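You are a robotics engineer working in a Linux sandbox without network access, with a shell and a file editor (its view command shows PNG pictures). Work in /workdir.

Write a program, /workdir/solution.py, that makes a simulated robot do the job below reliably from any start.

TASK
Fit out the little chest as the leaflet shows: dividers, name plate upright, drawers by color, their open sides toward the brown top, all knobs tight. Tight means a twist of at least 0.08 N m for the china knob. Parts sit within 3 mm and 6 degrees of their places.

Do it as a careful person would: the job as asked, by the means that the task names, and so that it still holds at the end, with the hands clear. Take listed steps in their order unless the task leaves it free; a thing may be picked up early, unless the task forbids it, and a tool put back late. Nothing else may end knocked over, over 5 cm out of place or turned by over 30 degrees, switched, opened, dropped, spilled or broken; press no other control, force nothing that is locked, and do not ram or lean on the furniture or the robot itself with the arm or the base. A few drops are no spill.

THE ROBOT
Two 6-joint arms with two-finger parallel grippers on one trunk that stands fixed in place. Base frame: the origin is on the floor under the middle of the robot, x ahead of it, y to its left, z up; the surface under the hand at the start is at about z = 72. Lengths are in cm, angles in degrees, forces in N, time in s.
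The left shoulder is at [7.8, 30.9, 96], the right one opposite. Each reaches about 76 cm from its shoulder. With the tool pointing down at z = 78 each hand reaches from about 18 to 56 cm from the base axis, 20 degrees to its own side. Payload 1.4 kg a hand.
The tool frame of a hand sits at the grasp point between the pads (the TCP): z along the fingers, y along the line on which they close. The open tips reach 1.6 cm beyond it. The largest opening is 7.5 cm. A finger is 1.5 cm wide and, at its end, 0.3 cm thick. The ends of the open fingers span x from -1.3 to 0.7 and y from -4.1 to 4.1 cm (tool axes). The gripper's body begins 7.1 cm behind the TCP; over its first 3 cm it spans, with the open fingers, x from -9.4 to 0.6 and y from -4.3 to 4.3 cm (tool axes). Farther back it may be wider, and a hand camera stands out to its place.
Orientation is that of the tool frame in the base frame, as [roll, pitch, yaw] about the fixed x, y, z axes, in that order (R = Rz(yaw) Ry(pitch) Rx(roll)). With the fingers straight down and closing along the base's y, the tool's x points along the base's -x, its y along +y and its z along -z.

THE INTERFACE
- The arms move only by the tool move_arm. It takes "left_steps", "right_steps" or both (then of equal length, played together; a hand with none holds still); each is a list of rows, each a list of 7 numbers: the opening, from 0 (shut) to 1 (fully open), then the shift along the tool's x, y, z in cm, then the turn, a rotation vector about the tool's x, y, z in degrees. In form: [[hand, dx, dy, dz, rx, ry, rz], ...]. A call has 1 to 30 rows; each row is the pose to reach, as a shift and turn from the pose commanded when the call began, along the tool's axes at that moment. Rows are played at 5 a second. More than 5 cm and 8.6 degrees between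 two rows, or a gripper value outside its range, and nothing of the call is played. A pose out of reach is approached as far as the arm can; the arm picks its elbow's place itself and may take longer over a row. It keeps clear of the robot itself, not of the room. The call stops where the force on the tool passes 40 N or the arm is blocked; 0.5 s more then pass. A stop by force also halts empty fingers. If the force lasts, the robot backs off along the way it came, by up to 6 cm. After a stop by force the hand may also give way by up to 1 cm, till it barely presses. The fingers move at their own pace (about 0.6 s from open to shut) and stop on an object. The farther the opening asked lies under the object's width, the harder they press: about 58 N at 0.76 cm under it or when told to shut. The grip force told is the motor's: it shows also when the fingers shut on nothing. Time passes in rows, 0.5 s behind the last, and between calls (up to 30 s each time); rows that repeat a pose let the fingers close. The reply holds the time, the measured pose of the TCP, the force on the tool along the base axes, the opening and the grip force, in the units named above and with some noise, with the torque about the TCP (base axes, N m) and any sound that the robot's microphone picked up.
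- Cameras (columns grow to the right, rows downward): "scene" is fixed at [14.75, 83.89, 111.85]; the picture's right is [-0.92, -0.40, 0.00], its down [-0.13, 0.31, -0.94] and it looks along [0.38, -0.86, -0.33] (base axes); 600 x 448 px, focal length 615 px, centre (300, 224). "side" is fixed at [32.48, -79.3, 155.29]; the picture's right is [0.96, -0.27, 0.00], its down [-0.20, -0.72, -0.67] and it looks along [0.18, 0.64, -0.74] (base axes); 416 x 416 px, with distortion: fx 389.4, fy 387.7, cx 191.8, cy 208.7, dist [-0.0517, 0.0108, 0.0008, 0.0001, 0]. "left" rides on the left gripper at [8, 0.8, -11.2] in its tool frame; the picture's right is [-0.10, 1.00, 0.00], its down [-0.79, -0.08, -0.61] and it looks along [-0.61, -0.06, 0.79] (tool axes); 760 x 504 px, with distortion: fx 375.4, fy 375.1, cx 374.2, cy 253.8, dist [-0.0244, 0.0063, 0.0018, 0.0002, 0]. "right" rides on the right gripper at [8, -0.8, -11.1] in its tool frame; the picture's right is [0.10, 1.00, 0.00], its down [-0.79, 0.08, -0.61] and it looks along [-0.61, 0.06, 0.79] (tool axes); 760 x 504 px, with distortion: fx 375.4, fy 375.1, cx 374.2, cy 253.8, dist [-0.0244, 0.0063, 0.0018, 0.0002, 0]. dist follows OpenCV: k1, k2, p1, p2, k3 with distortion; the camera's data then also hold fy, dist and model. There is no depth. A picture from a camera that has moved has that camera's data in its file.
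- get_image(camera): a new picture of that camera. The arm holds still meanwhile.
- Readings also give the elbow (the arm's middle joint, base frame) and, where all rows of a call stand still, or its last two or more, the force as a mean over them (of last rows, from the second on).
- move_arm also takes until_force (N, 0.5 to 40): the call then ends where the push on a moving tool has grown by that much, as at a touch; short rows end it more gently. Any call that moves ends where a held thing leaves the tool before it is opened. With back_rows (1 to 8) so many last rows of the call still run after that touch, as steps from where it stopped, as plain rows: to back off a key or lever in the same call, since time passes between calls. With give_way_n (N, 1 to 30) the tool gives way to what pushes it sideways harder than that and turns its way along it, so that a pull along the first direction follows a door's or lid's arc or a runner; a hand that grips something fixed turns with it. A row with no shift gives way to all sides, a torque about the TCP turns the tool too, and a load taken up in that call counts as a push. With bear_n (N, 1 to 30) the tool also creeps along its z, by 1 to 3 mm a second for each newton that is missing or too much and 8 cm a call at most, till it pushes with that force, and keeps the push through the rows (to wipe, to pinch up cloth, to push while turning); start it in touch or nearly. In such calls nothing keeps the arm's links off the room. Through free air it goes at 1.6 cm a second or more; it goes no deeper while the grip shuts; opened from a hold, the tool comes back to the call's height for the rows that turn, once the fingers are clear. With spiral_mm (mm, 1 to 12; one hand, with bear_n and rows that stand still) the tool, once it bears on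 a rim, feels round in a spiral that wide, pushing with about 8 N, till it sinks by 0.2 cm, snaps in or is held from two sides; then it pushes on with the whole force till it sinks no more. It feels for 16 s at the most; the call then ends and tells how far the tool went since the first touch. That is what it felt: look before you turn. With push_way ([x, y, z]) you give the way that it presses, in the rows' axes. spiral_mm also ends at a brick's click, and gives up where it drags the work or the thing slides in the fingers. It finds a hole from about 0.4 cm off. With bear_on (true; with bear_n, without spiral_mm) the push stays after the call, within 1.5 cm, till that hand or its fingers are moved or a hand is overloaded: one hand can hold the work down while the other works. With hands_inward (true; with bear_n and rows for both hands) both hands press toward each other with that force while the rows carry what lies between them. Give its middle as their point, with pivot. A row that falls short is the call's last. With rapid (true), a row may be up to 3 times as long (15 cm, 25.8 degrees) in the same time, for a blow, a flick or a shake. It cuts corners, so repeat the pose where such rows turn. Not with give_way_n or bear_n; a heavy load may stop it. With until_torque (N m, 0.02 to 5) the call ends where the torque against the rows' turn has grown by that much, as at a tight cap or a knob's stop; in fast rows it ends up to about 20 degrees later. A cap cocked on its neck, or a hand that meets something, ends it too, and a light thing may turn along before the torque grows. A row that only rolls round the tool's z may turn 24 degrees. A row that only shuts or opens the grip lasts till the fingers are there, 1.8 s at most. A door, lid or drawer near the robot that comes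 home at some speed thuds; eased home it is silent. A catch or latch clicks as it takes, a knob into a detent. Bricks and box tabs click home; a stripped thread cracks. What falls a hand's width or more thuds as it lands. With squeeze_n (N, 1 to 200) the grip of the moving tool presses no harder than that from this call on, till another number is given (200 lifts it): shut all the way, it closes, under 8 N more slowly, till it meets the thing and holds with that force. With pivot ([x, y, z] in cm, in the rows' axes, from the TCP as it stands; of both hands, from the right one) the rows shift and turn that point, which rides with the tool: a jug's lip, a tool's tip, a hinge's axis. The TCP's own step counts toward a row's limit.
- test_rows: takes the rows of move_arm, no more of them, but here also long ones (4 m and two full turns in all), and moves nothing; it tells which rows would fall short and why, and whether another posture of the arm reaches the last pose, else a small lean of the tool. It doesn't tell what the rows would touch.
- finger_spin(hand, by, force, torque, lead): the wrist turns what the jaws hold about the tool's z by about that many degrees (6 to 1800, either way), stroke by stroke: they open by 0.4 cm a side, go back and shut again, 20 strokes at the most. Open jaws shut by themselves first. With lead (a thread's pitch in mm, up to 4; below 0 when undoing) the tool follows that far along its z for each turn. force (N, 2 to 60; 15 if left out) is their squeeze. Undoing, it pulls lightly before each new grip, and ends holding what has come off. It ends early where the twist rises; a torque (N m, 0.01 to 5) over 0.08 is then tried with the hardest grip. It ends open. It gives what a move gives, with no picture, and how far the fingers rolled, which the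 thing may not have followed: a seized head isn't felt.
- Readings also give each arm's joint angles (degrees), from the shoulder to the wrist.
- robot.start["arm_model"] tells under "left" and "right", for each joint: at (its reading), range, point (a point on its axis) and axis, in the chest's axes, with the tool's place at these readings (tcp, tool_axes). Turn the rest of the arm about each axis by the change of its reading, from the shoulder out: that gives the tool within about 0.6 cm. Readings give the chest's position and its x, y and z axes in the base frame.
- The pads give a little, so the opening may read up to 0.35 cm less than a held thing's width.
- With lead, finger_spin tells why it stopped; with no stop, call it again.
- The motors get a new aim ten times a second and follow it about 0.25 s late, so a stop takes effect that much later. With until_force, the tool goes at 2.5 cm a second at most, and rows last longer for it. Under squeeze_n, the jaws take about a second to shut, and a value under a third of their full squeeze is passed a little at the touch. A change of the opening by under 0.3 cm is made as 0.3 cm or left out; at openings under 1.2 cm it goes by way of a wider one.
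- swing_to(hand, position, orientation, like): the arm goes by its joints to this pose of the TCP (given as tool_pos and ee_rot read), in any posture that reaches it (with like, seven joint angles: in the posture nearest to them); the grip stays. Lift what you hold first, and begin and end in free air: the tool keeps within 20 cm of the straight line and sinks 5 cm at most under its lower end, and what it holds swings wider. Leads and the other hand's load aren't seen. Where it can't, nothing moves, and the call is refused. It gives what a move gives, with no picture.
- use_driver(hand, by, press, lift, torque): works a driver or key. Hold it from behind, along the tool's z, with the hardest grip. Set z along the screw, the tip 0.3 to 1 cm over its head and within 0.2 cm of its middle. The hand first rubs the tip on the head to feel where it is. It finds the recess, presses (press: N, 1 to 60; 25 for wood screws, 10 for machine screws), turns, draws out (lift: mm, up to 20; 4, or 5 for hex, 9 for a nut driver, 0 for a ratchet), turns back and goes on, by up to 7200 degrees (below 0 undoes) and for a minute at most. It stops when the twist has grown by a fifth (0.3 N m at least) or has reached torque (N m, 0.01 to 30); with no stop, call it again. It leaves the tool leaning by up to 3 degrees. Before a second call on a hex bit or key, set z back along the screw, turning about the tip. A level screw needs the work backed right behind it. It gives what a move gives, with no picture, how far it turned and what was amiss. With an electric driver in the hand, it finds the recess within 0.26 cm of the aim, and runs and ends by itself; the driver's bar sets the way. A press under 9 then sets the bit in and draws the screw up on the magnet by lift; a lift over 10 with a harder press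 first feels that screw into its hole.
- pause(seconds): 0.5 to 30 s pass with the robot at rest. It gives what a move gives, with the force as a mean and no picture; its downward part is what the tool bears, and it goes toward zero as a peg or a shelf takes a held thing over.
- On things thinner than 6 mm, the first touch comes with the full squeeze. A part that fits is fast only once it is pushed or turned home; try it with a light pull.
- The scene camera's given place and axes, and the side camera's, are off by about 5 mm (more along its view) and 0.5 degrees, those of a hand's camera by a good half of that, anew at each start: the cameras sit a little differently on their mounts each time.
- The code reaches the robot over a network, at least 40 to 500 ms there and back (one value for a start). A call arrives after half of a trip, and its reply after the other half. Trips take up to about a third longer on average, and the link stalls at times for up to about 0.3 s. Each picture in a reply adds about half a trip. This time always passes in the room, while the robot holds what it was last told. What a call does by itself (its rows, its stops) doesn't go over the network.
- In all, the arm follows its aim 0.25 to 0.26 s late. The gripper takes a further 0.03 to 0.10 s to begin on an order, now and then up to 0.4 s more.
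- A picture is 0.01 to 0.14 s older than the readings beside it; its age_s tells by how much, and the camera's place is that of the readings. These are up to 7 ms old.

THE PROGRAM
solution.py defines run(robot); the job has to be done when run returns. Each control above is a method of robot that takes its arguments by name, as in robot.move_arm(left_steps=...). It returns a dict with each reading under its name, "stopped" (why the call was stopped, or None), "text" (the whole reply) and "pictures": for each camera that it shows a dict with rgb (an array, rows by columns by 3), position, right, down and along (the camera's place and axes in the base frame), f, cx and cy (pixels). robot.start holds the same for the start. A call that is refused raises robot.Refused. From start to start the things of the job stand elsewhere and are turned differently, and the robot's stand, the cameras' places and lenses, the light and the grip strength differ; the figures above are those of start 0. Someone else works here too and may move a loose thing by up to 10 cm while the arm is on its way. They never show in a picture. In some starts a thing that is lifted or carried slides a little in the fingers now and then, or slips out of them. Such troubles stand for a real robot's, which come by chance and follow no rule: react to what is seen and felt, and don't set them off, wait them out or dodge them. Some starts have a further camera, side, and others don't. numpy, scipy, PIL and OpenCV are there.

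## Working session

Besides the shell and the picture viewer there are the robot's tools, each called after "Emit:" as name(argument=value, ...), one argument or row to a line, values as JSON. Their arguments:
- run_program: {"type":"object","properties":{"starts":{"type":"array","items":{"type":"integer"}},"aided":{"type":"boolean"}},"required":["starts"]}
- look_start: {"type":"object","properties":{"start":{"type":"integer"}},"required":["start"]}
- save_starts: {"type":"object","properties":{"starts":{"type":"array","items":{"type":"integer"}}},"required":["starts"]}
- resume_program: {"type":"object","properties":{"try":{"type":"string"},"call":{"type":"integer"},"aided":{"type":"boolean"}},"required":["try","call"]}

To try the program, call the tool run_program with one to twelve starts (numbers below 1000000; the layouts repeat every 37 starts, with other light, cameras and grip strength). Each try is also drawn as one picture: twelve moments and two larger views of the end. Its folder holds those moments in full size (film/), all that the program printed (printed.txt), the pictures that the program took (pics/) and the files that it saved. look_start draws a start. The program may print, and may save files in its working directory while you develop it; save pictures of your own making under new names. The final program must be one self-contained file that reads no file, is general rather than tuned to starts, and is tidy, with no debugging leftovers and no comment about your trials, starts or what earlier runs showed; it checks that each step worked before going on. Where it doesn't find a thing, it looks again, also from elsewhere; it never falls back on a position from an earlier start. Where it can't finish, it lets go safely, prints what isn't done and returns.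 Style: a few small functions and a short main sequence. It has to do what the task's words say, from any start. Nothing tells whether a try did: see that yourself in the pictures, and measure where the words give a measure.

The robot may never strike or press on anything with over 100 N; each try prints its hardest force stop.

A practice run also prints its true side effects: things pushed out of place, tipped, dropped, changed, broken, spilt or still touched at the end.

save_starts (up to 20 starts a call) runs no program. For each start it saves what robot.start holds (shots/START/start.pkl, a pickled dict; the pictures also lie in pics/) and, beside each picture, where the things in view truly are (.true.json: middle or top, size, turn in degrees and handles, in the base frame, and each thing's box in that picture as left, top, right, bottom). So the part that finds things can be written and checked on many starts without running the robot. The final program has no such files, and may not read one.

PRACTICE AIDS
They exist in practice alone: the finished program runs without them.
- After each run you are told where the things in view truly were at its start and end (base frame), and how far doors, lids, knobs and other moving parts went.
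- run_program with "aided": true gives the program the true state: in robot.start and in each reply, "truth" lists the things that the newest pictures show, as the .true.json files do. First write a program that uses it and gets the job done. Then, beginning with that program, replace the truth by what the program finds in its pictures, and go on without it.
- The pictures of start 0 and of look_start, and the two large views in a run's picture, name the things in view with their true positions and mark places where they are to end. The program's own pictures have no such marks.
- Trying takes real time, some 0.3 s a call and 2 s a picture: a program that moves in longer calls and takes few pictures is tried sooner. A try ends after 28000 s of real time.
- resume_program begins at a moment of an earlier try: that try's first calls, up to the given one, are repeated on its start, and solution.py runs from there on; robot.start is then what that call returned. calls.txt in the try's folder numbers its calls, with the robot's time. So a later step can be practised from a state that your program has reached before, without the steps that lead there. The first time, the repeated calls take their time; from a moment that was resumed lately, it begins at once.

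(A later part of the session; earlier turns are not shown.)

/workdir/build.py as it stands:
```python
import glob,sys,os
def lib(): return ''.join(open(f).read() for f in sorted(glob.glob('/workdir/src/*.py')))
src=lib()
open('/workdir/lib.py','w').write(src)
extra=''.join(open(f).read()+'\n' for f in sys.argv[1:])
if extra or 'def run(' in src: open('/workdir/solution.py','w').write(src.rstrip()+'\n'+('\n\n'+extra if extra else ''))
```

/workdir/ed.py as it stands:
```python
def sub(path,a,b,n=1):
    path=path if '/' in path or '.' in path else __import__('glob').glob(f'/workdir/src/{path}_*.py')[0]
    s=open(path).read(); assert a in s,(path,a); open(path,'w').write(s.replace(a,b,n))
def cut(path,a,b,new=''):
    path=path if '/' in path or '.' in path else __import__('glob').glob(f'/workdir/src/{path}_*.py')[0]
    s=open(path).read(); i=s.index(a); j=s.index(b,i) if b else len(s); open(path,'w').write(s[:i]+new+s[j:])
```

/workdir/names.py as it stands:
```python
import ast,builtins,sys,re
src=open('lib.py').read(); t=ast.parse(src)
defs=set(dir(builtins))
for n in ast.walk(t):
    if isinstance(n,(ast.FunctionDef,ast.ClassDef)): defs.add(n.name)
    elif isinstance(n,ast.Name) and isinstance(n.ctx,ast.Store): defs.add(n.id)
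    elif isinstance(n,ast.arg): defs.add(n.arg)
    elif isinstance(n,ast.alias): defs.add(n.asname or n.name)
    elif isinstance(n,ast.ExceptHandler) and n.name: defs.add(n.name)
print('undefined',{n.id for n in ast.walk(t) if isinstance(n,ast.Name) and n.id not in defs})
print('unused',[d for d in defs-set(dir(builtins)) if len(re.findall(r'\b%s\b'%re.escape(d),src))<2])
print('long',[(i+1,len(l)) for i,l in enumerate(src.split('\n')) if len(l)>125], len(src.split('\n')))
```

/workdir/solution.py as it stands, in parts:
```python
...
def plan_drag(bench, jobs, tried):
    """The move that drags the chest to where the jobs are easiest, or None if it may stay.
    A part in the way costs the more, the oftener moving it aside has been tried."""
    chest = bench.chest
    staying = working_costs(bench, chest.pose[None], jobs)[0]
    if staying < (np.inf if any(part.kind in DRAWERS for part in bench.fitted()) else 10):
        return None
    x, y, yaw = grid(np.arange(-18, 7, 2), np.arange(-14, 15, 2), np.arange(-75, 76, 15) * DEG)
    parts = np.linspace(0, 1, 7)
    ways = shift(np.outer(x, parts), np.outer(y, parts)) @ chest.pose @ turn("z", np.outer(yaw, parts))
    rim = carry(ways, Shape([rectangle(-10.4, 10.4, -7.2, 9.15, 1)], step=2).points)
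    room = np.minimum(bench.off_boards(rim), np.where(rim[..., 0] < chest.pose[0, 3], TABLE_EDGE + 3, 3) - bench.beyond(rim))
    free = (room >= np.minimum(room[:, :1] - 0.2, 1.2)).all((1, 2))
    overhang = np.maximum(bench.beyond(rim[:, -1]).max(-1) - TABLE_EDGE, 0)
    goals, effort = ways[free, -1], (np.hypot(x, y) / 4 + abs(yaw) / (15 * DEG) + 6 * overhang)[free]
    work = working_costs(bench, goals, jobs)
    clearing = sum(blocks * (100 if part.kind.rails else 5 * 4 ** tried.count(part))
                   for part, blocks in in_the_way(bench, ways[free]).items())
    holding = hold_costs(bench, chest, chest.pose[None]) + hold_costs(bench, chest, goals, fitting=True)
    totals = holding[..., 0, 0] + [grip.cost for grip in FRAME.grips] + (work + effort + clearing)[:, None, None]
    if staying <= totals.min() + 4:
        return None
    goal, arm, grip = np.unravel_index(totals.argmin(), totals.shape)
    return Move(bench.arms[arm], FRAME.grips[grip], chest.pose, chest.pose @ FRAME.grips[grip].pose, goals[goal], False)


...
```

```bash
cd /workdir && cat src/00_head.py src/10_geometry.py src/20_vision.py src/40_shapes.py
```

```text
"""Fits out the little color chest: dividers, name plate, drawers and knobs.

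Lengths are in cm and angles in radians; a pose is a 4 x 4 matrix in the base frame.
"""
import contextlib
import copy
import itertools
from collections.abc import Callable
from dataclasses import dataclass
from functools import cache, lru_cache

import cv2
import numpy as np
from scipy.optimize import least_squares
from scipy.spatial import ConvexHull
from scipy.spatial.transform import Rotation

DEG = np.pi / 180
TABLE = 72.0
BOARD = 72.9


class Trouble(Exception):
    """A step didn't work."""


# ---------------------------------------------------------------- poses

def shift(x=0.0, y=0.0, z=0.0):
    """Pure translations; the arguments may be arrays."""
    xyz = np.stack(np.broadcast_arrays(x, y, z), -1)
    poses = np.tile(np.eye(4), xyz.shape[:-1] + (1, 1))
    poses[..., :3, 3] = xyz
    return poses


def turn(axis, angle):
    """Pure turns about the x, y or z axis; the angle may be an array."""
    angle = np.asarray(angle, float)
    i, j = {"x": (1, 2), "y": (2, 0), "z": (0, 1)}[axis]
    poses = np.tile(np.eye(4), angle.shape + (1, 1))
    poses[..., i, i] = poses[..., j, j] = np.cos(angle)
    poses[..., j, i] = np.sin(angle)
    poses[..., i, j] = -np.sin(angle)
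    return poses


def from_twist(twist):
    """Poses from a shift and a rotation vector."""
    twist = np.asarray(twist, float)
    poses = shift(*twist[..., :3].T)
    poses[..., :3, :3] = Rotation.from_rotvec(twist[..., 3:]).as_matrix()
    return poses


def to_twist(poses):
    return np.concatenate([poses[..., :3, 3], Rotation.from_matrix(poses[..., :3, :3]).as_rotvec()], -1)


def invert(poses):
    return np.linalg.inv(poses)


def carry(poses, points):
    """Points given in the poses' axes, in the parent's axes."""
    return points @ np.swapaxes(poses[..., :3, :3], -1, -2) + poses[..., None, :3, 3]


def place(poses, point):
    return poses[..., :3, :3] @ np.asarray(point, float) + poses[..., :3, 3]


def norm(vectors):
    return np.linalg.norm(vectors, axis=-1)


def unit(vectors):
    return vectors / (norm(vectors)[..., None] + 1e-12)


def yaw_of(pose):
    return np.arctan2(pose[..., 1, 0], pose[..., 0, 0])


def lean_of(pose):
    return np.arccos(np.clip(pose[..., 2, 2], -1, 1))


def standing(x, y, z, yaw):
    return shift(x, y, z) @ turn("z", yaw)


def pointing_down(x, y, z, yaw=0.0, pitch=0.0):
    """A tool pose; with a positive pitch the fingers point ahead."""
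    return standing(x, y, z, yaw) @ turn("y", np.pi - np.asarray(pitch))


def blend(start, end, parts):
    """Poses that lie the given parts of the way from start to end."""
    return start @ from_twist(np.outer(parts, to_twist(invert(start) @ end)))


def grid(*axes):
    """All combinations of the values, as one flat array for each axis."""
    return [values.ravel() for values in np.meshgrid(*axes, indexing="ij")]


def outside(bounds, points):
    """How far outside a box the points lie."""
    by_axis = zip(*bounds, np.moveaxis(points, -1, 0))
    beyond = np.array([np.maximum(low - along, along - high) for low, high, along in by_axis])
    return np.sqrt(np.square(np.maximum(beyond, 0)).sum(0)) + np.minimum(beyond.max(0), 0)


def penalty(room, least, enough):
    """A cost that is 0 with enough room, 4 with the least that will do, and infinite below that."""
    return np.where(room < least, np.inf, 4 * (np.maximum(enough - room, 0) / (enough - least)) ** 2)


# ---------------------------------------------------------------- the arm's build

SHOULDER = 2.0
LINKS = np.array([26.38, 25.24, 7.37])
WRIST_TO_TCP = shift(4.4, 0, 16.64)
JOINT_LOW = np.array([-140, -80, 10, -74, -88, -118]) * DEG
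JOINT_HIGH = np.array([140, 110, 160, 101, 88, 118]) * DEG
JOINT_FRICTION = np.array([0.3, 1.2, 0.8, 0.5, 0.6, 0.5]) * DEG


def arm_base(side):
    return shift(6, 30 * side, 96)


def forward(joints, side):
    """Tool poses for joint angles: base, shoulder, elbow, wrist pitch, wrist yaw and roll."""
    slopes = np.cumsum(joints[..., 1:4], -1)
    wrist = shift(SHOULDER + np.sin(slopes) @ LINKS, 0, np.cos(slopes) @ LINKS)
    hand = turn("y", slopes[..., 2]) @ turn("x", joints[..., 4]) @ turn("z", joints[..., 5])
    return arm_base(side) @ turn("z", joints[..., 0]) @ wrist @ hand @ WRIST_TO_TCP


def backward(poses, side):
    """Joint angles for tool poses. Out of reach, the elbow's angle is negative."""
    wrist = invert(arm_base(side)) @ poses @ invert(WRIST_TO_TCP)
    base = np.arctan2(wrist[..., 1, 3], wrist[..., 0, 3])
    wrist = turn("z", -base) @ wrist
    slope = np.pi - np.arctan2(wrist[..., 0, 2], -wrist[..., 2, 2])
    out = wrist[..., 0, 3] - SHOULDER - LINKS[2] * np.sin(slope)
    up = wrist[..., 2, 3] - LINKS[2] * np.cos(slope)
    bend = (out ** 2 + up ** 2 - LINKS[0] ** 2 - LINKS[1] ** 2) / (2 * LINKS[0] * LINKS[1])
    elbow = np.where(bend > 1, 1 - bend, np.arccos(np.clip(bend, -1, 1)))
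    shoulder = np.arctan2(out, up) - np.arctan2(LINKS[1] * np.sin(elbow), LINKS[0] + LINKS[1] * np.cos(elbow))
    side_turn = -np.arcsin(np.clip(wrist[..., 1, 2], -1, 1))
    roll = np.arctan2(wrist[..., 1, 0], wrist[..., 1, 1])
    return np.stack([base, shoulder, elbow, slope - shoulder - elbow, side_turn, roll], -1)


def joint_room(joints):
    """How far the nearest joint is from its end."""
    return np.minimum(joints - JOINT_LOW, JOINT_HIGH - joints).min(-1)


def joint_levers(joints):
    """The lever of the hand's weight at the shoulder, the elbow and the wrist."""
    slopes = np.cumsum(joints[..., 1:4], -1)
    reaches = np.sin(slopes) * (LINKS + [0, 0, 3])
    return np.cumsum(reaches[..., ::-1], -1)[..., ::-1]


# ---------------------------------------------------------------- pictures and edge fitting

NO_BOXES = np.zeros((0, 2, 3))
COLOR_AXES = np.float32([[1 / 3, 1, 0.5], [1 / 3, -1, 0.5], [1 / 3, 0, -1]])
PAINT_SPREAD = np.float32([0.25, 0.06, 0.08])
FINGER_OUTSIDE = np.array([[0.61, 0.295, 1.45], [0.61, 0.75, -1.1], [0.61, 1.21, -2.2], [0.61, 2.134, -4.4]])
FINGER_INSIDE = np.array([[0.3, 0.01, 1.65], [-0.514, 0.01, 1.6], [-1.144, 0.0, 0.9], [-1.929, 0.01, 0.0],
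                          [-3.113, 0.095, -1.3], [-4.366, 0.178, -2.7]])
FINGER_TIP = np.array([[0.61, 0.05, 1.56], [0.61, 0.16, 1.56]])


def on_finger(points, side, gap):
    return (np.asarray(points) + [0, gap / 2, 0]) * [1, side, 1]


class Shape:
    """Points along a thing's edges with the pieces of edge they stand for, and boxes that fill it, in its own axes."""

    def __init__(self, lines, boxes=NO_BOXES, step=0.25):
        points, tangents = [], []
        for line in lines:
            for a, b in itertools.pairwise(np.array(line, float)):
                count = max(1, round(norm(b - a) / step))
                points.append(a + np.outer((np.arange(count) + 0.5) / count, b - a))
                tangents.append(np.tile((b - a) / count, (count, 1)))
        self.points, self.tangents = np.vstack(points), np.vstack(tangents)
        self.boxes = np.sort(np.array(boxes, float), axis=1)
        low, high = self.points.min(0), self.points.max(0)
        self.middle, self.radius = (low + high) / 2, norm(high - low) / 2

    @property
    def bounds(self):
        return np.array([self.boxes[:, 0].min(0), self.boxes[:, 1].max(0)])

    @property
    def corners(self):
        return np.c_[*grid(*self.bounds.T)]

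    def edges(self, eye):
        """The edge points that the thing itself doesn't hide from the eye, and their pieces of edge."""
        seen = ~behind(self.points, eye, self.boxes)
        return self.points[seen], self.tangents[seen]


def behind(points, eye, boxes):
    """Which points one of the boxes hides from the eye."""
    enter, leave = 0.0, 1.0
    for axis in range(3):
        ray = eye[axis] - points[:, axis] + 1e-9
        first = (boxes[:, :1, axis] + 0.01 - points[:, axis]) / ray
        second = (boxes[:, 1:, axis] - 0.01 - points[:, axis]) / ray
        enter, leave = np.maximum(enter, np.minimum(first, second)), np.minimum(leave, np.maximum(first, second))
    return (leave > enter).any(0)


def uncovered(points, eye, covers):
    """Which points lie behind none of the covers, which are pairs of a pose and boxes."""
    seen = np.ones(len(points), bool)
    for pose, boxes in covers:
        local = carry(invert(pose), np.vstack([points, eye]))
        seen &= ~behind(local[:-1], local[-1], boxes)
    return seen


def finger_shape(gap, step=0.15):
    lines = [on_finger(line, side, gap) for side in (-1, 1) for line in (FINGER_OUTSIDE, FINGER_INSIDE, FINGER_TIP)]
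    return Shape(lines, step=step)


class View:
    """A picture without distortion, the camera's pose, and the mask of what the gripper leaves free."""

    def __init__(self, picture, camera, white=0.0):
        self.focal = np.array([picture["f"], picture.get("fy", picture["f"])])
        self.centre = np.array([picture["cx"], picture["cy"]])
        lens = np.c_[np.r_[np.diag(self.focal), [[0, 0]]], [*self.centre, 1]]
        bend = np.array(picture.get("dist", np.zeros(5)), float)
        self.straight = cv2.undistort(np.ascontiguousarray(picture["rgb"]), lens, bend)
        self.free = cv2.erode((self.straight.max(2) > 0).astype(np.uint8), np.ones((7, 7)), borderValue=0)
        self.camera, self.white = camera, white

    @property
    @lru_cache(maxsize=5)
    def rgb(self):
        return cv2.GaussianBlur(self.straight.astype(np.float32), (0, 0), 0.6)

    def mask_gripper(self, tool, gap):
        root = [[0.61, 2.7, -5.3], [0.61, 2.8, -7.5], [0.61, 0, -7.5], [-8.6, 0.3, -7.5]]
        finger = np.vstack([FINGER_TIP, FINGER_OUTSIDE, root, FINGER_INSIDE[::-1]])
        body = [[0.8, -7, -6.1], [0.8, 7, -6.1], [2, 7, -10.5], [2, -7, -10.5]]
        hidden = np.zeros_like(self.free)
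        for outline in (on_finger(finger, -1, gap), on_finger(finger, 1, gap), np.array(body)):
            cv2.fillPoly(hidden, [self.project(carry(tool, outline)).round().astype(np.int32)], 1)
        self.free[cv2.dilate(hidden, np.ones((7, 7))) > 0] = 0

    @property
    def eye(self):
        return self.camera[:3, 3]

    def tones(self, rgb):
        """Brightness, redness and yellowness on a log scale, as against the table's."""
        return np.log(rgb + 8) @ COLOR_AXES - np.float32(self.white)

    def tones_at(self, points):
        return self.tones(self.sample(self.rgb, self.project(points)))

    def likeness(self, paint):
        """How much more each pixel is like the paint than like the table, from 0 to 1."""
        tones = self.tones(self.rgb)
        like, like_table = (np.exp(-0.5 * np.square(off / PAINT_SPREAD).sum(2))
                            for off in (tones - np.float32(paint), tones))
        return np.maximum(like - like_table, 0) * self.free

    def project(self, points):
        local = (points - self.eye) @ self.camera[:3, :3]
        return local[..., :2] / np.maximum(local[..., 2:], 0.5) * self.focal + self.centre

    def on_level(self, pixels, height):
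        """The points at a height that the pixels show."""
        flat = (pixels - self.centre) / self.focal
        rays = np.concatenate([flat, np.ones_like(flat[..., :1])], -1) @ self.camera[:3, :3].T
        return self.eye + rays * (height - self.eye[2]) / np.minimum(rays[..., 2:], -1e-3)

    def sample(self, image, pixels):
        """The image's values at an array of pixels; zero outside the picture."""
        rows = np.asarray(pixels, np.float32).reshape(-1, 2)
        padded = np.resize(rows, (len(rows) // 1024 + 1, 1024, 2))
        values = cv2.remap(image, padded, None, cv2.INTER_LINEAR)
        return values.reshape(-1, *image.shape[2:])[:len(rows)].reshape(pixels.shape[:-1] + image.shape[2:])

    def shows(self, points, covers=()):
        return (self.sample(self.free, self.project(points)) > 0) & uncovered(points, self.eye, covers)

    def find_edges(self, points, tangents, reach):
        """Across each point: the normal, the pixel of the likeliest edge within reach, how clear that edge is,
        and the point's share of the outline."""
        pixels = self.project(points)
        pieces = self.project(points + tangents) - pixels
        along = unit(pieces)
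        normals = along[:, ::-1] * [-1, 1]
        offsets = np.arange(-reach - 1, reach + 1.1, 0.5)
        across = pixels[:, None] + normals[:, None] * offsets[:, None]
        profile = sum(self.sample(self.rgb, across + step * along[:, None]) for step in (-1, 0, 1)) / 3
        slope = norm(profile[:, 2:] - profile[:, :-2])
        before, here, after = slope[:, :-2], slope[:, 1:-1], slope[:, 2:]
        peaks = (here > before) & (here >= after) & (here > 3) & (self.sample(self.free, across[:, 2:-2]) > 0)
        places = offsets[2:-2] + 0.25 * peaks * (before - after) / np.where(peaks, before - 2 * here + after, -1)
        merit = peaks * np.minimum(here, 25) * np.exp(-0.5 * (places / (0.6 * reach)) ** 2)
        best = np.arange(len(points)), merit.argmax(1)
        clear = peaks[best] * np.minimum(here[best] / 14, 1)
        return normals, pixels + normals * places[best][:, None], clear, np.minimum(norm(pieces) / 4, 2)

    @lru_cache(maxsize=4)
    def edge_maps(self, shrink):
        """Of the shrunk picture, for each of 8 directions: how well an edge that runs this way shows nearby."""
        small, free = (cv2.resize(image, None, fx=1 / shrink, fy=1 / shrink, interpolation=cv2.INTER_AREA)
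                       for image in (np.sqrt(self.rgb + 10), self.free.astype(np.float32)))
        slope = cv2.Sobel(small, -1, 1, 0) + 1j * cv2.Sobel(small, -1, 0, 1)
        doubled = (slope ** 2).sum(2)
        size, angle = np.sqrt(abs(doubled)), np.angle(doubled)
        strength = np.minimum(size / 4, 1) * size / (cv2.dilate(size, np.ones((3, 3))) + 0.01) * (free > 0.99)
        maps = []
        for way in range(8):
            match = np.maximum(-np.cos(angle - way * np.pi / 4), 0) ** 4
            near = cv2.GaussianBlur(cv2.dilate((strength * match).astype(np.float32), np.ones((3, 3))), (0, 0), 1.0)
            maps.append(np.pad((near - 0.6 * cv2.blur(near, (21, 21)) - 0.1) * free, 1).astype(np.float16))
        return np.array(maps)


def scan(shape, pose, view, radius, covers=()):
    """Slides a shape over the view, by a radius in cm at most. Gives its best score and the pose that has it."""
    middle = place(pose, shape.middle)
    scale = view.focal[0] / max((middle - view.eye) @ view.camera[:3, 2], 5)
    shrink = int(np.clip(shape.radius * scale / 28 + 0.5, 1, 6))
    maps = view.edge_maps(shrink)
    points, tangents = shape.edges(place(invert(pose), view.eye))
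    seen = uncovered(carry(pose, points), view.eye, covers)
    points, tangents = carry(pose, points[seen]), tangents[seen] @ pose[:3, :3].T
    pixels = view.project(points)
    along = view.project(points + tangents) - pixels
    ways = np.round(np.arctan2(along[:, 1], along[:, 0]) * 8 / np.pi).astype(int) % 8
    reach = int(radius * scale / shrink / 2) + 1
    steps = 2 * np.arange(-reach, reach + 1)
    columns, rows = np.round((pixels.T + 0.5) / shrink + 0.5).astype(int)[:, :, None] + steps
    looked_up = maps[ways[:, None, None], rows.clip(0, maps.shape[1] - 1)[:, :, None],
                     columns.clip(0, maps.shape[2] - 1)[:, None]]
    scores = np.tensordot(norm(along), looked_up, 1) / (norm(along).sum() + 1)
    row, column = np.unravel_index(scores.argmax(), scores.shape)
    moved = view.on_level(view.project(middle) + shrink * steps[[column, row]], middle[2])
    return scores.max(), shift(*moved - middle) @ pose


@dataclass
class Fit:
    pose: np.ndarray
    quality: float
    count: float
    strain: float = 0.0

    @property
    def evidence(self):
        return (self.quality - 0.4) * self.count - self.strain


def match_edges(shape, frame, inner, view, reach, covers):
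    """The shape's visible edge points in the frame's axes, and the edges that the view has near them."""
    pose = frame @ inner
    points, tangents = shape.edges(place(invert(pose), view.eye))
    seen = view.shows(carry(pose, points), covers)
    found = view.find_edges(carry(pose, points[seen]), tangents[seen] @ pose[:3, :3].T, reach)
    return view, carry(inner, points[seen]), *found


def edge_errors(frame, view, points, normals, targets):
    """How far the edges lie from the projected points, and how that changes with a twist of the frame."""
    to_camera = invert(view.camera) @ frame
    local = carry(to_camera, points)
    pull = normals * view.focal / local[:, 2:]
    pull = np.c_[pull, -(pull * local[:, :2]).sum(1) / local[:, 2]] @ to_camera[:3, :3]
    return ((targets - view.project(carry(frame, points))) * normals).sum(1), np.c_[pull, np.cross(points, pull)]


def fit_shape(shape, pose, view, spread, reaches=(8, 5, 3, 2), covers=(), anchor=None, axes=None):
    """Moves a shape onto the edges in a view. The spread tells how far it may lie from the anchor,
    along and about the given axes. Both are the first pose unless they are given."""
    anchor = pose if anchor is None else anchor
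    axes = anchor if axes is None else axes
    inner = invert(axes) @ anchor
    frame = pose @ invert(inner)
    stiffness = np.diag(1 / np.square(spread))
    for reach in reaches:
        *match, clear, shares = match_edges(shape, frame, inner, view, reach, covers)
        if shares.sum() < 6:
            return Fit(pose, 0.0, 0)
        for _ in range(2):
            errors, slopes = edge_errors(frame, *match)
            weighted = slopes.T * clear * shares / (1 + (4 * errors / reach) ** 2)
            back = stiffness @ to_twist(invert(frame) @ axes)
            frame = frame @ from_twist(np.linalg.solve(weighted @ slopes + stiffness, weighted @ errors + back))
    strain = np.square(to_twist(invert(axes) @ frame) / spread).sum() / 2
    return Fit(frame @ inner, np.average(clear * (abs(errors) < 1), weights=shares), shares.sum(), strain)


def best_fit(shape, poses, view, spread, tries=20, **options):
    """The best fit from the poses, and from chance poses near the best one while that isn't clear."""
    options.setdefault("anchor", poses[0])
    best = max((fit_shape(shape, pose, view, spread, **options) for pose in poses), key=lambda fit: fit.evidence)
    chance = np.random.default_rng(0)
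    for _ in range(tries):
        if best.quality > 0.92:
            break
        centre = shift(*place(best.pose, shape.middle))
        steps = chance.normal(size=7)
        sight = centre[:3, 3] - view.eye
        twist = np.r_[norm(sight) * 0.007 * steps[:3] + sight * 0.03 * steps[3], np.median(spread[3:]) * steps[4:] / 2]
        fit = fit_shape(shape, centre @ from_twist(twist) @ invert(centre) @ best.pose, view, spread, **options)
        best = max(best, fit, key=lambda fit: fit.evidence)
    return best


def table_color(views):
    """The commonest color in the views."""
    colors = np.vstack([view.tones(view.rgb[::4, ::4][view.free[::4, ::4] > 0]) + view.white for view in views])
    common = np.median(colors, 0)
    for _ in range(6):
        common = colors[norm((colors - common) / PAINT_SPREAD) < 1].mean(0)
    return common


def loose(cm, degrees):
    """A spread that is the same along all axes."""
    return np.array([cm] * 3 + [degrees * DEG] * 3)


# ---------------------------------------------------------------- the things' shapes

RIM = 5.2
FLOOR = 0.6
CELL_X, CELL_Y = 5.9, 5.1


def rectangle(x0, x1, y0, y1, z):
    return [(x0, y0, z), (x1, y0, z), (x1, y1, z), (x0, y1, z), (x0, y0, z)]


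def circle(x, y, z, radius, corners=12):
    radius /= np.cos(np.pi / corners)
    return [(x + radius * np.cos(a), y + radius * np.sin(a), z) for a in np.linspace(0, 2 * np.pi, corners + 1)]


def chest_shape():
    """The chest lies on its back; the origin is under the middle of its cavity, y points to the brown top."""
    lines = [rectangle(-9.8, 9.8, -6.05, 8.25, RIM), rectangle(-10.4, 10.4, 8.3, 9.15, 5.8)]
    boxes = [[(-9.8, -7.65, 0), (9.8, 8.25, FLOOR)], [(-10.4, 8.3, 0), (10.4, 9.15, 5.8)],
             [(-9.8, -6.05, 0), (9.8, -5.15, RIM)], [(-9.8, 5.15, 0), (9.8, 8.25, RIM)]]
    for side in (-1, 1):
        boxes.append([(side * 8.9, -6.05, 0), (side * 9.8, 8.25, RIM)])
        lines += [[(side * 9.8, -6.05, 0), (side * 9.8, -6.05, RIM)], [(side * 10.4, 9.15, 0), (side * 10.4, 9.15, 5.8)]]
        for a, b in ((-4.85, -0.31), (0.31, 4.85)):
            boxes.append([(side * 8.6, a, 0), (side * 9.8, b, RIM)])
            lines += [[(side * 8.6, a, z), (side * 8.6, b, z)] for z in (FLOOR, RIM)]
        for a, b in ((-8.6, -3.26), (-2.64, 2.64), (3.26, 8.6)):
            boxes.append([(a, side * 4.85, 0), (b, side * 5.85, RIM)])
            lines += [[(a, side * 4.85, z), (b, side * 4.85, z)] for z in (FLOOR, RIM)]
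        grooves = [(side * 8.6, y) for y in (-0.31, 0.31)] + [(x, side * 4.85) for x in (-3.26, -2.64, 2.64, 3.26)]
        lines += [[(x, y, FLOOR), (x, y, RIM)] for x, y in grooves]
    return Shape(lines, boxes, step=0.3)


def divider_shape(half, notches, notches_up):
    """A divider stands on its origin's level and runs along x. The short edges across it count manifold,
    as they alone place it when it is seen edge-on."""
    edge, other = (4.4, 0) if notches_up else (0, 4.4)
    outline = [(-half, other), (-half, edge)]
    for x in notches:
        outline += [(x - 0.31, edge), (x - 0.31, 2.2), (x + 0.31, 2.2), (x + 0.31, edge)]
    outline += [(half, edge), (half, other), (-half, other)]
    lines = [[(x, y, z) for x, z in outline] for y in (-0.25, 0.25)]
    lines += 5 * [[(x, -0.2, z), (x, 0.2, z)] for x, z in outline[:-1]]
    ends = np.array([x for x, z in outline if z == edge]).reshape(-1, 2)
    boxes = [[(-half, -0.25, 2.2), (half, 0.25, other)]] + [[(a, -0.25, edge), (b, 0.25, other)] for a, b in ends]
    return Shape(lines, boxes, step=0.2)


def plate_shape():
    """The plate's origin is under its middle, y points to the top of its word."""
    lines = [line for z in (0.02, 1.0) for side in (-1, 1)
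             for line in ([(-2.5, side, z), (2.5, side, z)], [(2.7 * side, -0.8, z), (2.7 * side, 0.8, z)])]
    lines += [circle(x, 0, 1, 0.29, 8) for x in (-2.1, 2.1)]
    return Shape(lines, [[(-2.7, -1, 0), (2.7, 1, 1)]], step=0.15)


def drawer_shapes():
    """A drawer's front alone, the whole drawer, and that with the inner edges of its walls, which show from nearby.
    It stands on its origin's level with its front up, y points to its open side."""
    front = [line for z in (4.29, 5.17) for side in (-1, 1) for line in (
        [(-2.6, 2.42 * side, z), (2.6, 2.42 * side, z)], [(2.82 * side, -2.2, z), (2.82 * side, 2.2, z)])]
    body = [rectangle(-2.56, 2.56, -2.2, 2.2, 0)] + [[(x, y, 0), (x, y, 4.25)] for x in (-2.56, 2.56) for y in (-2.2, 2.2)]
    walls = [[(-2.25, y, 4.2), (-2.25, y, 0.33), (2.25, y, 0.33), (2.25, y, 4.2)] for y in (-2.2, 2.2)]
    boxes = [[(-2.82, -2.42, 4.29), (2.82, 2.42, 5.17)], [(-2.56, -2.2, 0), (2.56, 2.2, 4.3)],
             [(-0.3, -0.3, 5), (0.3, 0.3, 6.2)]]
    return Shape(front, boxes), Shape(front + body, boxes), Shape(front + body + walls, boxes)


class KnobShape(Shape):
    """A knob stands on its origin. It is a turned body, so its outline depends on the eye."""
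    RADII = np.array([0, 0.3, 0.8, 0.62, 0.62, 1.0, 1.15, 1.13, 0.8, 0])
    HEIGHTS = np.array([0, 0, 0, 0.5, 0.95, 1.15, 1.45, 1.93, 2.3, 2.4])

    def __init__(self):
        super().__init__([[(0, 0, 0), (0, 0, 2.8)]], [[(-1, -1, 1), (1, 1, 2.4)], [(-0.7, -0.7, 0), (0.7, 0.7, 1)]])
        way = np.arange(32) * np.pi / 16
        outward = np.c_[np.cos(way), np.sin(way), 0 * way]
        self.rings = self.RADII[:, None, None] * outward + self.HEIGHTS[:, None, None] * [0, 0, 1]
        self.points = self.rings[:, ::4].reshape(-1, 3)
        self.around = np.cross([0, 0, np.pi / 16], self.rings)
        self.upward = np.diff(self.rings, axis=0) / 2

    def edges(self, eye):
        facing = (np.cross(self.around[2], self.upward) * (eye - self.rings[1:])).sum(2) > 0
        on_ring = facing[:-1] != facing[1:]
        on_ring[:2] |= facing[0]
        on_ring[6] |= unit(eye)[2] > 0.65
        on_ring[2:4] = False
        on_band = (facing != np.roll(facing, 1, axis=1)) & (self.RADII[1:] * self.RADII[:-1] > 0)[:, None]
        starts, pieces = self.rings[:-1][on_band], self.upward[on_band]
        points = np.vstack([self.rings[1:-1][on_ring], starts + 0.5 * pieces, starts + 1.5 * pieces])
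        tangents = np.vstack([self.around[1:-1][on_ring], pieces, pieces])
        rises = (self.HEIGHTS[:, None] - points[:, 2]) / (eye[2] - points[:, 2] + 1e-9)
        crossings = points[:, :2] + rises[..., None] * (eye - points)[:, :2]
        hidden = ((rises > 1e-6) & (norm(crossings) < self.RADII[:, None] - 0.02)).any(0)
        return points[~hidden], tangents[~hidden]


def rail_shape(divider):
    """The rails on a board between which a divider stands at first."""
    half = divider.bounds[1, 0] - 1
    return Shape([rectangle(-half, half, -1.15, 1.15, 1.35)], [[(-half, -1.15, 0), (half, 1.15, 1.35)]])


def hidden_by(cover, shape):
    """The shape, with the cover standing round it."""
    both = copy.copy(shape)
    both.boxes = np.unique(np.vstack([shape.boxes, cover.boxes]), axis=0)
    return both


def filled(chest, seats):
    """The chest's shape with the parts in it, which are pairs of a seat and a shape. Knobs only hide edges."""
    whole = copy.copy(chest)
    for seat, shape in seats:
        whole.boxes = np.vstack([whole.boxes, np.sort(carry(seat, shape.boxes), axis=1)])
        if shape is not KNOB:
            shown = FRONT if shape is DRAWER else shape
            whole.points = np.vstack([whole.points, carry(seat, shown.points[::2])])
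            whole.tangents = np.vstack([whole.tangents, shown.tangents[::2] @ seat[:3, :3].T])
    return whole


CHEST = chest_shape()
LONG_DIVIDER = divider_shape(8.85, (-2.95, 2.95), True)
SHORT_DIVIDER = divider_shape(5.1, (0,), False)
PLATE = plate_shape()
FRONT, DRAWER, NEAR_DRAWER = drawer_shapes()
KNOB = KnobShape()
```

```bash
cd /workdir && cat src/50_calibrate.py src/60_find.py
```

```text
# ---------------------------------------------------------------- calibration

AHEAD = np.array([0, 15, 70, 95, 0, 0]) * DEG
SURVEY = [(22, 50, 97, 10, -12), (33, 50, 97, 10, -4), (46, 46, 96, 0, 10), (48, 22, 96, 0, 10),
          (36, 5, 97, -15, 2), (23, 18, 97, 0, -12), (34, 24, 97, 0, -5)]


def rest_pose(arm):
    return pointing_down(22, 48 * arm.side, 98)


def survey_poses(arm):
    return [pointing_down(x, y * arm.side, z, yaw * arm.side * DEG, pitch * DEG) for x, y, z, yaw, pitch in SURVEY]


def match_fingers(views, tool):
    """Fits the fingers' outlines in all views. Gives the worst quality and the tool's pose."""
    for reaches in ((8, 5, 3), (2,)):
        fits = []
        for view, fingers in views:
            fits.append(fit_shape(fingers, tool, view, [0.4, 0.4, 0.4, *[0.25 * DEG] * 3], reaches, anchor=np.eye(4)))
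            tool = fits[-1].pose
    return min(fit.quality for fit in fits), tool


def fit_mount(arm, pose):
    """Finds where the camera truly sits, from the fingers' outlines at two gaps. Tells whether they were clear."""
    arm.swing(pose)
    views = []
    for gap in (FULL_GAP, 3):
        arm.set_gap(gap)
        views.append((arm.look(masked=False), finger_shape(arm.gap)))
        views[-1][0].camera = arm.read_mount
    steps = np.linspace(-1, 1, 6)
    firsts = shift(*grid(steps, steps * 0.7, steps))
    quality, tool = max((match_fingers(views, first) for first in firsts), key=lambda found: found[0])
    arm.mount = invert(tool) @ arm.read_mount
    return quality > 0.8


def spot_chest(view, poses, radius):
    """The best fit of the chest near any of the poses."""
    scans = sorted((scan(CHEST, pose, view, radius) for pose in poses), key=lambda found: -found[0])
    firsts = [pose for _, pose in scans[:4]] + [scans[0][1] @ turn("z", np.pi)]
    return best_fit(CHEST, firsts, view, loose(3, 6), 30, reaches=(12, 8, 5, 3, 2))


def search_chest(views):
    """The chest's pose from the view that shows it best, or None."""
    x, y, yaw = grid([30, 42, 54], [-12, 0, 12, 24], np.arange(36) * 10 * DEG)
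    fits = [spot_chest(view, standing(x, y, TABLE, yaw), 7) for view in views]
    best = max(fits, key=lambda fit: fit.evidence * (fit.quality > 0.75))
    return best.pose if best.quality > 0.75 else None


def viewing_poses(arm, target, distance, yaws, pitches, tilts=(0,)):
    """Tool poses from which the camera sees the target clear of the fingers."""
    yaw, pitch, tilt = grid(yaws, pitches, tilts)
    sight = arm.mount[:3, 3] + distance * np.array([-np.sin(22 * DEG), 0, np.cos(22 * DEG)])
    return pointing_down(*target, yaw, pitch) @ turn("x", tilt) @ shift(*-sight)


def calibration_poses(arm, chest, count):
    """Views of the chest whose joint angles differ as much as they can, ordered by the wrist's roll."""
    middle = carry(chest, np.array([[0, 1.2, RIM]]))[0]
    poses = np.vstack([viewing_poses(arm, middle, distance, np.arange(-180, 180, 15) * DEG,
                                     np.array([-15, 0, 15, 30]) * DEG, np.array([-25, -12, 0, 12, 25]) * DEG)
                       for distance in (24, 32)])
    usable = (arm.room(poses) > 6 * DEG) & (poses[:, 2, 3] > 86) & (poses[:, 0, 3] > 24)
    usable &= (poses[:, 0, 3] < middle[0] + 3) & (poses[:, 1, 3] * arm.side > -18)
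    poses = poses[usable & (arm.solve(poses)[:, 2] > 40 * DEG)]
    joints = arm.solve(poses) * [2, 2, 1, 2, 2, 1]
    chosen = [int(joints[:, 5].argmin())]
    while len(chosen) < count:
        chosen.append(int(norm(joints[:, None] - joints[chosen]).min(1).argmax()))
    return poses[sorted(chosen, key=lambda index: joints[index, 5])]


def fit_errors(arms, sightings, chest):
    """Fits the arms' errors and the chest's place to sightings: (arm, joints, chest in the tool's axes).
    Gives the chest's pose."""
    def misfits(values):
        errors = dict(zip(arms, values[3:].reshape(len(arms), -1)))
        seen = np.array([true_pose(joints, arm.side, errors[arm]) @ local for arm, joints, local in sightings])
        return to_twist(invert(standing(*values[:2], TABLE, values[2])) @ seen) * [1, 1, 1, 15, 15, 15]

    def residuals(values):
        sizes = misfits(values) / 0.1
        sizes /= (1 + (sizes ** 2).sum(1, keepdims=True) / 25) ** 0.25
        errors = values[3:].reshape(len(arms), -1)
        ahead = [true_pose(AHEAD, arm.side, own) - forward(AHEAD, arm.side) for arm, own in zip(arms, errors)]
        return np.r_[sizes.ravel(), ((errors - USUAL_ERRORS) / ERROR_SPREAD).ravel(), np.ravel(ahead)[3::4] / 0.3]

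    first = np.r_[chest[:2, 3], yaw_of(chest), np.concatenate([arm.errors for arm in arms])]
    values = least_squares(residuals, first, x_scale=np.r_[1, 1, 0.05, np.tile(ERROR_SPREAD, len(arms))]).x
    for arm, errors in zip(arms, values[3:].reshape(len(arms), -1)):
        arm.errors = errors
    return standing(*values[:2], TABLE, values[2])


def survey(arm, poses):
    """Views from the poses, past the shut fingers."""
    arm.opening = 0.0
    views = []
    for pose in poses:
        arm.swing(pose)
        views.append(arm.look())
    return views


def calibrate(arms):
    """Fits the arms' errors to views of the chest. Gives the chest's pose, all views, and whether they agree."""
    views, sightings = [], []
    for arm in arms:
        arm.errors = USUAL_ERRORS
        arm.swing(rest_pose(arm))
    for arm in arms:
        if not any(fit_mount(arm, pointing_down(x, y * arm.side, 91)) for x, y in ((38, 24), (44, 12), (32, 40))):
            print("The", arm.name, "camera's place is unsure.")
        views += survey(arm, survey_poses(arm))
        chest = search_chest(views[-4:])
        if chest is None:
            raise Trouble("the chest isn't in sight")
        for view in survey(arm, calibration_poses(arm, chest, 7)):
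            fit = spot_chest(view, chest @ turn("z", np.arange(-12, 13, 4) * DEG), 8)
            views.append(view)
            if fit.quality > 0.75:
                sightings.append((arm, view.joints, arm.mount @ invert(view.camera) @ fit.pose))
        arm.swing(rest_pose(arm))
        arm.white = table_color([view for view in views if view.arm is arm])
    chest = fit_errors(arms, sightings, chest)
    for view in views:
        view.camera = true_pose(view.joints, view.arm.side, view.arm.errors) @ view.arm.mount
        view.white = view.arm.white
    misses = [norm((true_pose(joints, arm.side, arm.errors) @ local - chest)[:3, 3]) for arm, joints, local in sightings]
    likely = all((abs(arm.errors - USUAL_ERRORS) < 3.5 * ERROR_SPREAD).all() for arm in arms)
    return chest, views, likely and len(misses) > 6 and sorted(misses)[-2] < 0.6


# ---------------------------------------------------------------- finding things

STEP = 0.5
MAP_X, MAP_Y = np.meshgrid(np.arange(5, 85, STEP), np.arange(-70, 80, STEP), indexing="ij")
BOARD_PAINT = (0.1, 0.09, 0.25)
CLEAR, DOUBTFUL = 0.68, 0.5


def mosaics(views, paint, heights):
    """Maps of how like the paint the views show each place, at each of the heights."""
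    points = np.stack(np.broadcast_arrays(MAP_X, MAP_Y, np.reshape(heights, (-1, 1, 1))), -1).astype(np.float32)
    sums = np.zeros(points.shape[:-1] + (2,), np.float32)
    for view in views:
        nearness = (1 + np.square(points - view.eye).sum(-1, keepdims=True) / 30 ** 2) ** -3
        sums += nearness * view.sample(np.dstack([view.likeness(paint), view.free]), view.project(points))
    return sums[..., 0] / (sums[..., 1] + 0.005)


def find_boards(views):
    """The poses of the two boards on which the parts were laid out."""
    wood = np.minimum(2 * mosaics(views, BOARD_PAINT, BOARD)[0], 1)
    around = np.stack(np.meshgrid(*[np.arange(-22, 22.1, STEP)] * 2, indexing="ij"), -1)
    yaws = np.arange(180) * DEG
    outlines = (off_board(turn("z", yaw), around) for yaw in yaws)
    scores = np.array([cv2.filter2D(wood, -1, -np.sin(out.clip(-3, 3) * np.pi / 3)) for out in outlines])
    boards = []
    for _ in range(2):
        way, *cell = np.unravel_index(scores.argmax(), scores.shape)
        boards.append(standing(MAP_X[*cell], MAP_Y[*cell], TABLE, yaws[way]))
        scores[:, np.hypot(MAP_X - MAP_X[*cell], MAP_Y - MAP_Y[*cell]) < 22] = 0
    return boards


def paint_spots(bench, kind, views):
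    """Points at which the views agree in showing the kind's paint, the clearest first."""
    heights = TABLE + np.array([1.5, 2.7, 4.2, 5.7] + [7.3, 9, 10.6] * (kind in bench.strayed))
    maps = np.array([cv2.GaussianBlur(one, (0, 0), min(kind.shape.radius, 4) * 0.3 / STEP)
                     for one in mosaics(views, kind.paint, heights)])
    places = np.dstack([MAP_X, MAP_Y])
    maps[4:] *= norm(places - bench.chest.middle[:2]) < 13
    best = maps.max(0)
    best -= cv2.blur(best, (int(4 * kind.shape.radius / STEP),) * 2)
    best *= np.clip((14 - bench.beyond(places)) / 10, 0, 1)
    peaks = (best == cv2.dilate(best, np.ones((5, 5)))) & (best > 0.02)
    return np.c_[MAP_X[peaks], MAP_Y[peaks], heights[maps.argmax(0)[peaks]]][np.argsort(-best[peaks])]


def best_views(views, point, radius, covers, count=4):
    """The views that show most of what lies around the point, and from nearest."""
    around = point + min(radius, 4) * np.array(circle(0, 0, 0, 1, 8) + [(0, 0, 0)] * 4)
    merits = np.array([(view.shows(around, covers).mean() - 0.5) / norm(view.eye - point) ** 2 for view in views])
    return [views[index] for index in np.argsort(-merits)[:count] if merits[index] > 0]


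def fit_upright(shape, pose, view, spread, covers, **options):
    """A fit whose spread is given in the room's axes: sideways, in height, in lean and in turn."""
    spread = np.array(spread)[[0, 0, 1, 2, 2, 3]] * [1, 1, 1, DEG, DEG, DEG]
    return fit_shape(shape, pose, view, spread, covers=covers, axes=shift(*place(pose, shape.middle)), **options)


def fit_nearby(shape, pose, view, radius, spread, covers):
    """The better of two fits: from the pose, and from the place within a radius at which the shape matches best."""
    fits = [fit_upright(shape, one, view, spread, covers) for one in (pose, scan(shape, pose, view, radius, covers)[1])]
    return max(fits, key=lambda fit: fit.evidence)


def merge_fits(shape, fits, views, prior):
    """One pose from a fit in each view: the mean turn, where the lines of sight meet."""
    weights = np.array([max(fit.quality - 0.5, 0.01) ** 2 for fit in fits])
    middles = [place(fit.pose, shape.middle) for fit in fits]
    sights = [unit(middle - view.eye) for middle, view in zip(middles, views)]
    across = [weight * (np.eye(3) - 0.98 * np.outer(sight, sight)) for weight, sight in zip(weights, sights)]
    pull = np.diag([0, 0, 0.03 * weights.sum()])
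    middle = np.linalg.solve(sum(across) + pull, sum(map(np.dot, across, middles)) + pull @ place(prior, shape.middle))
    pose = shift(*middle)
    pose[:3, :3] = Rotation.from_matrix([fit.pose[:3, :3] for fit in fits]).mean(weights).as_matrix()
    return pose @ shift(*-shape.middle)


def paint_match(kind, pose, views, covers):
    """How well the views show the kind's paint on the first box of its shape, from 0 to 1."""
    low, high = kind.shape.boxes[0]
    cube = np.c_[*grid(*[np.linspace(0, 1, 2 + round(size / 0.5)) for size in high - low])]
    skin = carry(pose, low + (high - low) * cube[(cube % 1 == 0).sum(1) == 1])
    tones = np.vstack([view.tones_at(skin)[view.shows(skin, [*covers, (pose, kind.shape.boxes)])] for view in views])
    return np.exp(-(norm((np.median(tones, 0) - kind.paint) / PAINT_SPREAD) / 5.5) ** 4) if len(tones) else 0.0


def fit_in_views(kind, pose, views, covers):
    """Fits a part to all the views at once. Wrong paint lowers the quality."""
    shape = kind.resting
    for spread in ((0.7, 0.4, 6, 6), (0.4, 0.3, 4, 4)):
        pose = merge_fits(shape, [fit_nearby(shape, pose, view, spread[0], spread, covers) for view in views], views, pose)
    fits = [fit_upright(shape, pose, view, (0.2, 0.15, 1.5, 1.5), covers, reaches=(4, 3, 2)) for view in views]
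    counts = np.array([fit.count for fit in fits]) + 1e-6
    quality = np.average([fit.quality for fit in fits], weights=counts) * paint_match(kind, pose, views, covers)
    return Fit(pose, quality * min(counts.sum() / 30 / shape.radius, 1), counts.sum(), sum(fit.strain for fit in fits))


def likely_poses(kind, poses, view, spread, covers):
    """Of poses that are roughly in place, the few that fit a view's edges best and don't have the wrong paint."""
    shape = kind.resting
    scans = sorted((scan(shape, pose, view, shape.radius * 0.7, covers) for pose in poses), key=lambda one: -one[0])
    fits = [fit_upright(shape, pose, view, spread, covers) for _, pose in scans[:8 + len(poses) // 25]]
    fits.sort(key=lambda fit: (paint_match(kind, fit.pose, [view], covers) < 0.2, -fit.evidence))
    return [fit.pose for fit in fits[:3]]


def recognize(bench, kind, spot, views, rests, guesses=()):
    """The best fit of the kind near a spot, in whichever of the ways it rests there.
    A drawer on the chest may have sunk part way into a cell."""
    covers, shape = bench.covers(), kind.shape
    ground, spread = bench.ground(kind, spot), (1, 0.4, 8, 8)
    if kind in DRAWERS and ground > BOARD:
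        ground, spread = ground - 1.7, (1, 1.5, 8, 8)
    poses = [shift(*spot[:2] - place(rest, kind.spot)[:2], ground) @ rest for rest in rests]
    firsts = [*guesses, *(pose for view in views[:2] for pose in likely_poses(kind, poses, view, spread, covers))]
    fits = [fit_in_views(kind, pose, views, covers) for pose in firsts]
    leans = lean_of(np.array([*rests, *guesses]))
    fits = [fit for fit in fits if vacant(bench, kind, place(fit.pose, shape.middle))
            and abs(lean_of(fit.pose) - leans).min() < 14 * DEG]
    return max(fits, key=lambda fit: fit.evidence, default=Fit(poses[0], 0.0, 0))


def vacant(bench, kind, point):
    """Whether a loose part of the kind can be at the point, as no known thing is."""
    ground = bench.ground(kind, point)
    return point[2] > ground - 2 and bench.clearance(np.array([[*point[:2], ground + 1.5]]))[0] > 0.1


def any_rests(shape):
    """Poses on the ground that are turned every way."""
    poses = from_twist(np.c_[np.zeros((1500, 3)), Rotation.random(1500, 0).as_rotvec()])
    return shift(z=-carry(poses, shape.points)[..., 2].min(1)) @ poses


def find_parts(bench, kind, views):
    """Adds the missing parts of a kind to the bench, as far as the views show them."""
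    spots = [spot for spot in paint_spots(bench, kind, views)[:30] if vacant(bench, kind, spot)]
    tries, doubtful = [(spot, kind.rests) for spot in spots], []
    if kind in bench.strayed and kind.shape in (DRAWER, PLATE):
        tries += [(spot, any_rests(kind.shape)) for spot in spots[:3]]
    for spot, rests in tries:
        while len(bench.known(kind)) < kind.count and vacant(bench, kind, spot):
            fit = recognize(bench, kind, spot, best_views(views, spot, kind.shape.radius, bench.covers()), rests)
            if fit.quality < CLEAR + 0.05:
                doubtful += [fit] if fit.quality > DOUBTFUL else []
                break
            bench.parts.append(Part(kind, fit.pose))
    for fit in sorted(doubtful, key=lambda fit: -fit.evidence):
        if len(bench.known(kind)) < kind.count and vacant(bench, kind, place(fit.pose, kind.shape.middle)):
            bench.parts.append(Part(kind, fit.pose))


def open_side_vote(view, pose, covers):
    """Above 0 if the view shows that a drawer is open toward its y. The inside is darker than the walls' edges,
    and its shade changes from top to bottom, as the grain of the closed side doesn't."""
    eye = place(invert(pose), view.eye)
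    side = np.sign(eye[1])
    facing = side * unit(eye - [0, 2.2 * side, 2.5])[1]
    face = carry(pose, np.c_[*grid(np.arange(-23, 24) * 0.1, [2.2 * side], np.arange(38) * 0.1)])
    seen = view.shows(face, [*covers, (pose, DRAWER.boxes)])
    tones = np.ma.array(view.tones_at(face)[:, 0], mask=~seen).reshape(47, 38)
    inside = tones[5:-5, 8:]
    steps = np.ma.hstack([tones[0, 8:] - inside[0], tones[-1, 8:] - inside[-1], tones[5:-5, 2] - inside[:, 0]])
    if steps.count() < 30:
        return 0.0
    hollow = steps.mean() + (inside.T - inside.mean(1)).std()
    return side * np.clip((hollow - 0.22) / 0.06, -2, 2) * seen.mean() * np.clip((facing - 0.2) / 0.25, 0, 1)


@cache
def word_pattern():
    drawn = cv2.putText(np.zeros((60, 260), np.uint8), "COLORS", (10, 45), cv2.FONT_HERSHEY_TRIPLEX, 1.5, 255, 3)
    x, y, width, height = cv2.boundingRect(drawn)
    word = np.float32(drawn[y - 8:y + height + 8, x:x + width])
    word = cv2.GaussianBlur(cv2.resize(word, (64, 16), interpolation=cv2.INTER_AREA), (0, 0), 0.8)
    return word - word.mean(1, keepdims=True)


def word_area(view, pose, covers):
    """The shades where a plate's word would be, less the mean of each line, and how well that place shows, from 0 to 1."""
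    y, x = grid(np.arange(11.5, -12, -1) * 0.05, np.arange(-37.5, 38) * 0.05)
    points = carry(pose, np.c_[x, y, np.ones_like(x)])
    shades = view.tones_at(points)[:, 0].reshape(24, 76)
    faced = unit(place(invert(pose), view.eye))[2] > 0.35
    return shades - shades.mean(1, keepdims=True), view.shows(points, covers).mean() * faced


def word_vote(view, pose, covers):
    """Above 0 if the view shows that the plate's word stands upright toward its y."""
    shades, shown = word_area(view, pose, covers)
    upright, reverse = (cv2.matchTemplate(one.copy(), word_pattern(), cv2.TM_CCOEFF_NORMED).max()
                        for one in (shades, shades[::-1, ::-1]))
    return 5 * (upright - reverse) * shown


def right_way_round(bench, kind, pose, views):
    """The pose, turned round or over if the views show that, and how clearly they show it."""
    vote, covers = {DRAWER: open_side_vote, PLATE: word_vote}.get(kind.shape), bench.covers()
    if vote is None:
        return pose, np.inf
    sights = [(view, fit_upright(kind.shape, pose, view, (0.3, 0.2, 2, 2), covers).pose, covers) for view in views]
    if kind is NAME_PLATE and kind in bench.strayed:
        contrasts = [shades[:, 8:-8].std() for shades, shown in itertools.starmap(word_area, sights) if shown > 0.9]
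        if max(contrasts, default=1) < 0.07:
            return pose @ tipped("x", 180, 1), np.inf
    total = sum(itertools.starmap(vote, sights))
    return pose @ turn("z", np.pi * (total < 0)), abs(total)
```

```bash
cd /workdir && python - <<'E'
from ed import *
sub('00','''Lengths are in cm and''','''The arms are first calibrated on views of the chest. Each part is then found with the hand cameras, turned on the
table if need be, felt into its seat and checked there. The main sequence is at the end of the file.
Lengths are in cm and''')
sub('70','''    """The move that drags the chest to where the jobs are easiest, or None if it may stay.
''','''    """The move that drags the chest to where the jobs are easiest, or None if it may stay.
    The table's front edge lies a little beyond the boards; a corner may overhang it at some cost.
''')
E
python build.py && python names.py && rm -rf src_bak9 && cp -r src src_bak9 && tail -22 solution.py && python -c "import solution"
```

```text
undefined set()
unused ['run']
long [] 2211
            except (Trouble, ValueError) as trouble:
                print(f"{kind.name}: {trouble}")
                bench.strayed.add(kind)
                recover(bench)
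        if not open_jobs(bench, [step]):
            return
    raise Trouble("a step can't be finished")


def run(robot):
    arms, bench = [Arm(robot, "right"), Arm(robot, "left")], None
    try:
        bench = take_stock(arms)
        for step in STEPS:
            do_step(bench, step)
    except (Trouble, ValueError) as trouble:
        print("Stopped:", trouble)
    for arm in arms:
        with contextlib.suppress(Trouble):
            park(arm)
    missing = [kind.name for kind, _ in open_jobs(bench)]
    print("Not done: " + ", ".join(missing) if missing else "The chest is fitted out.")
```

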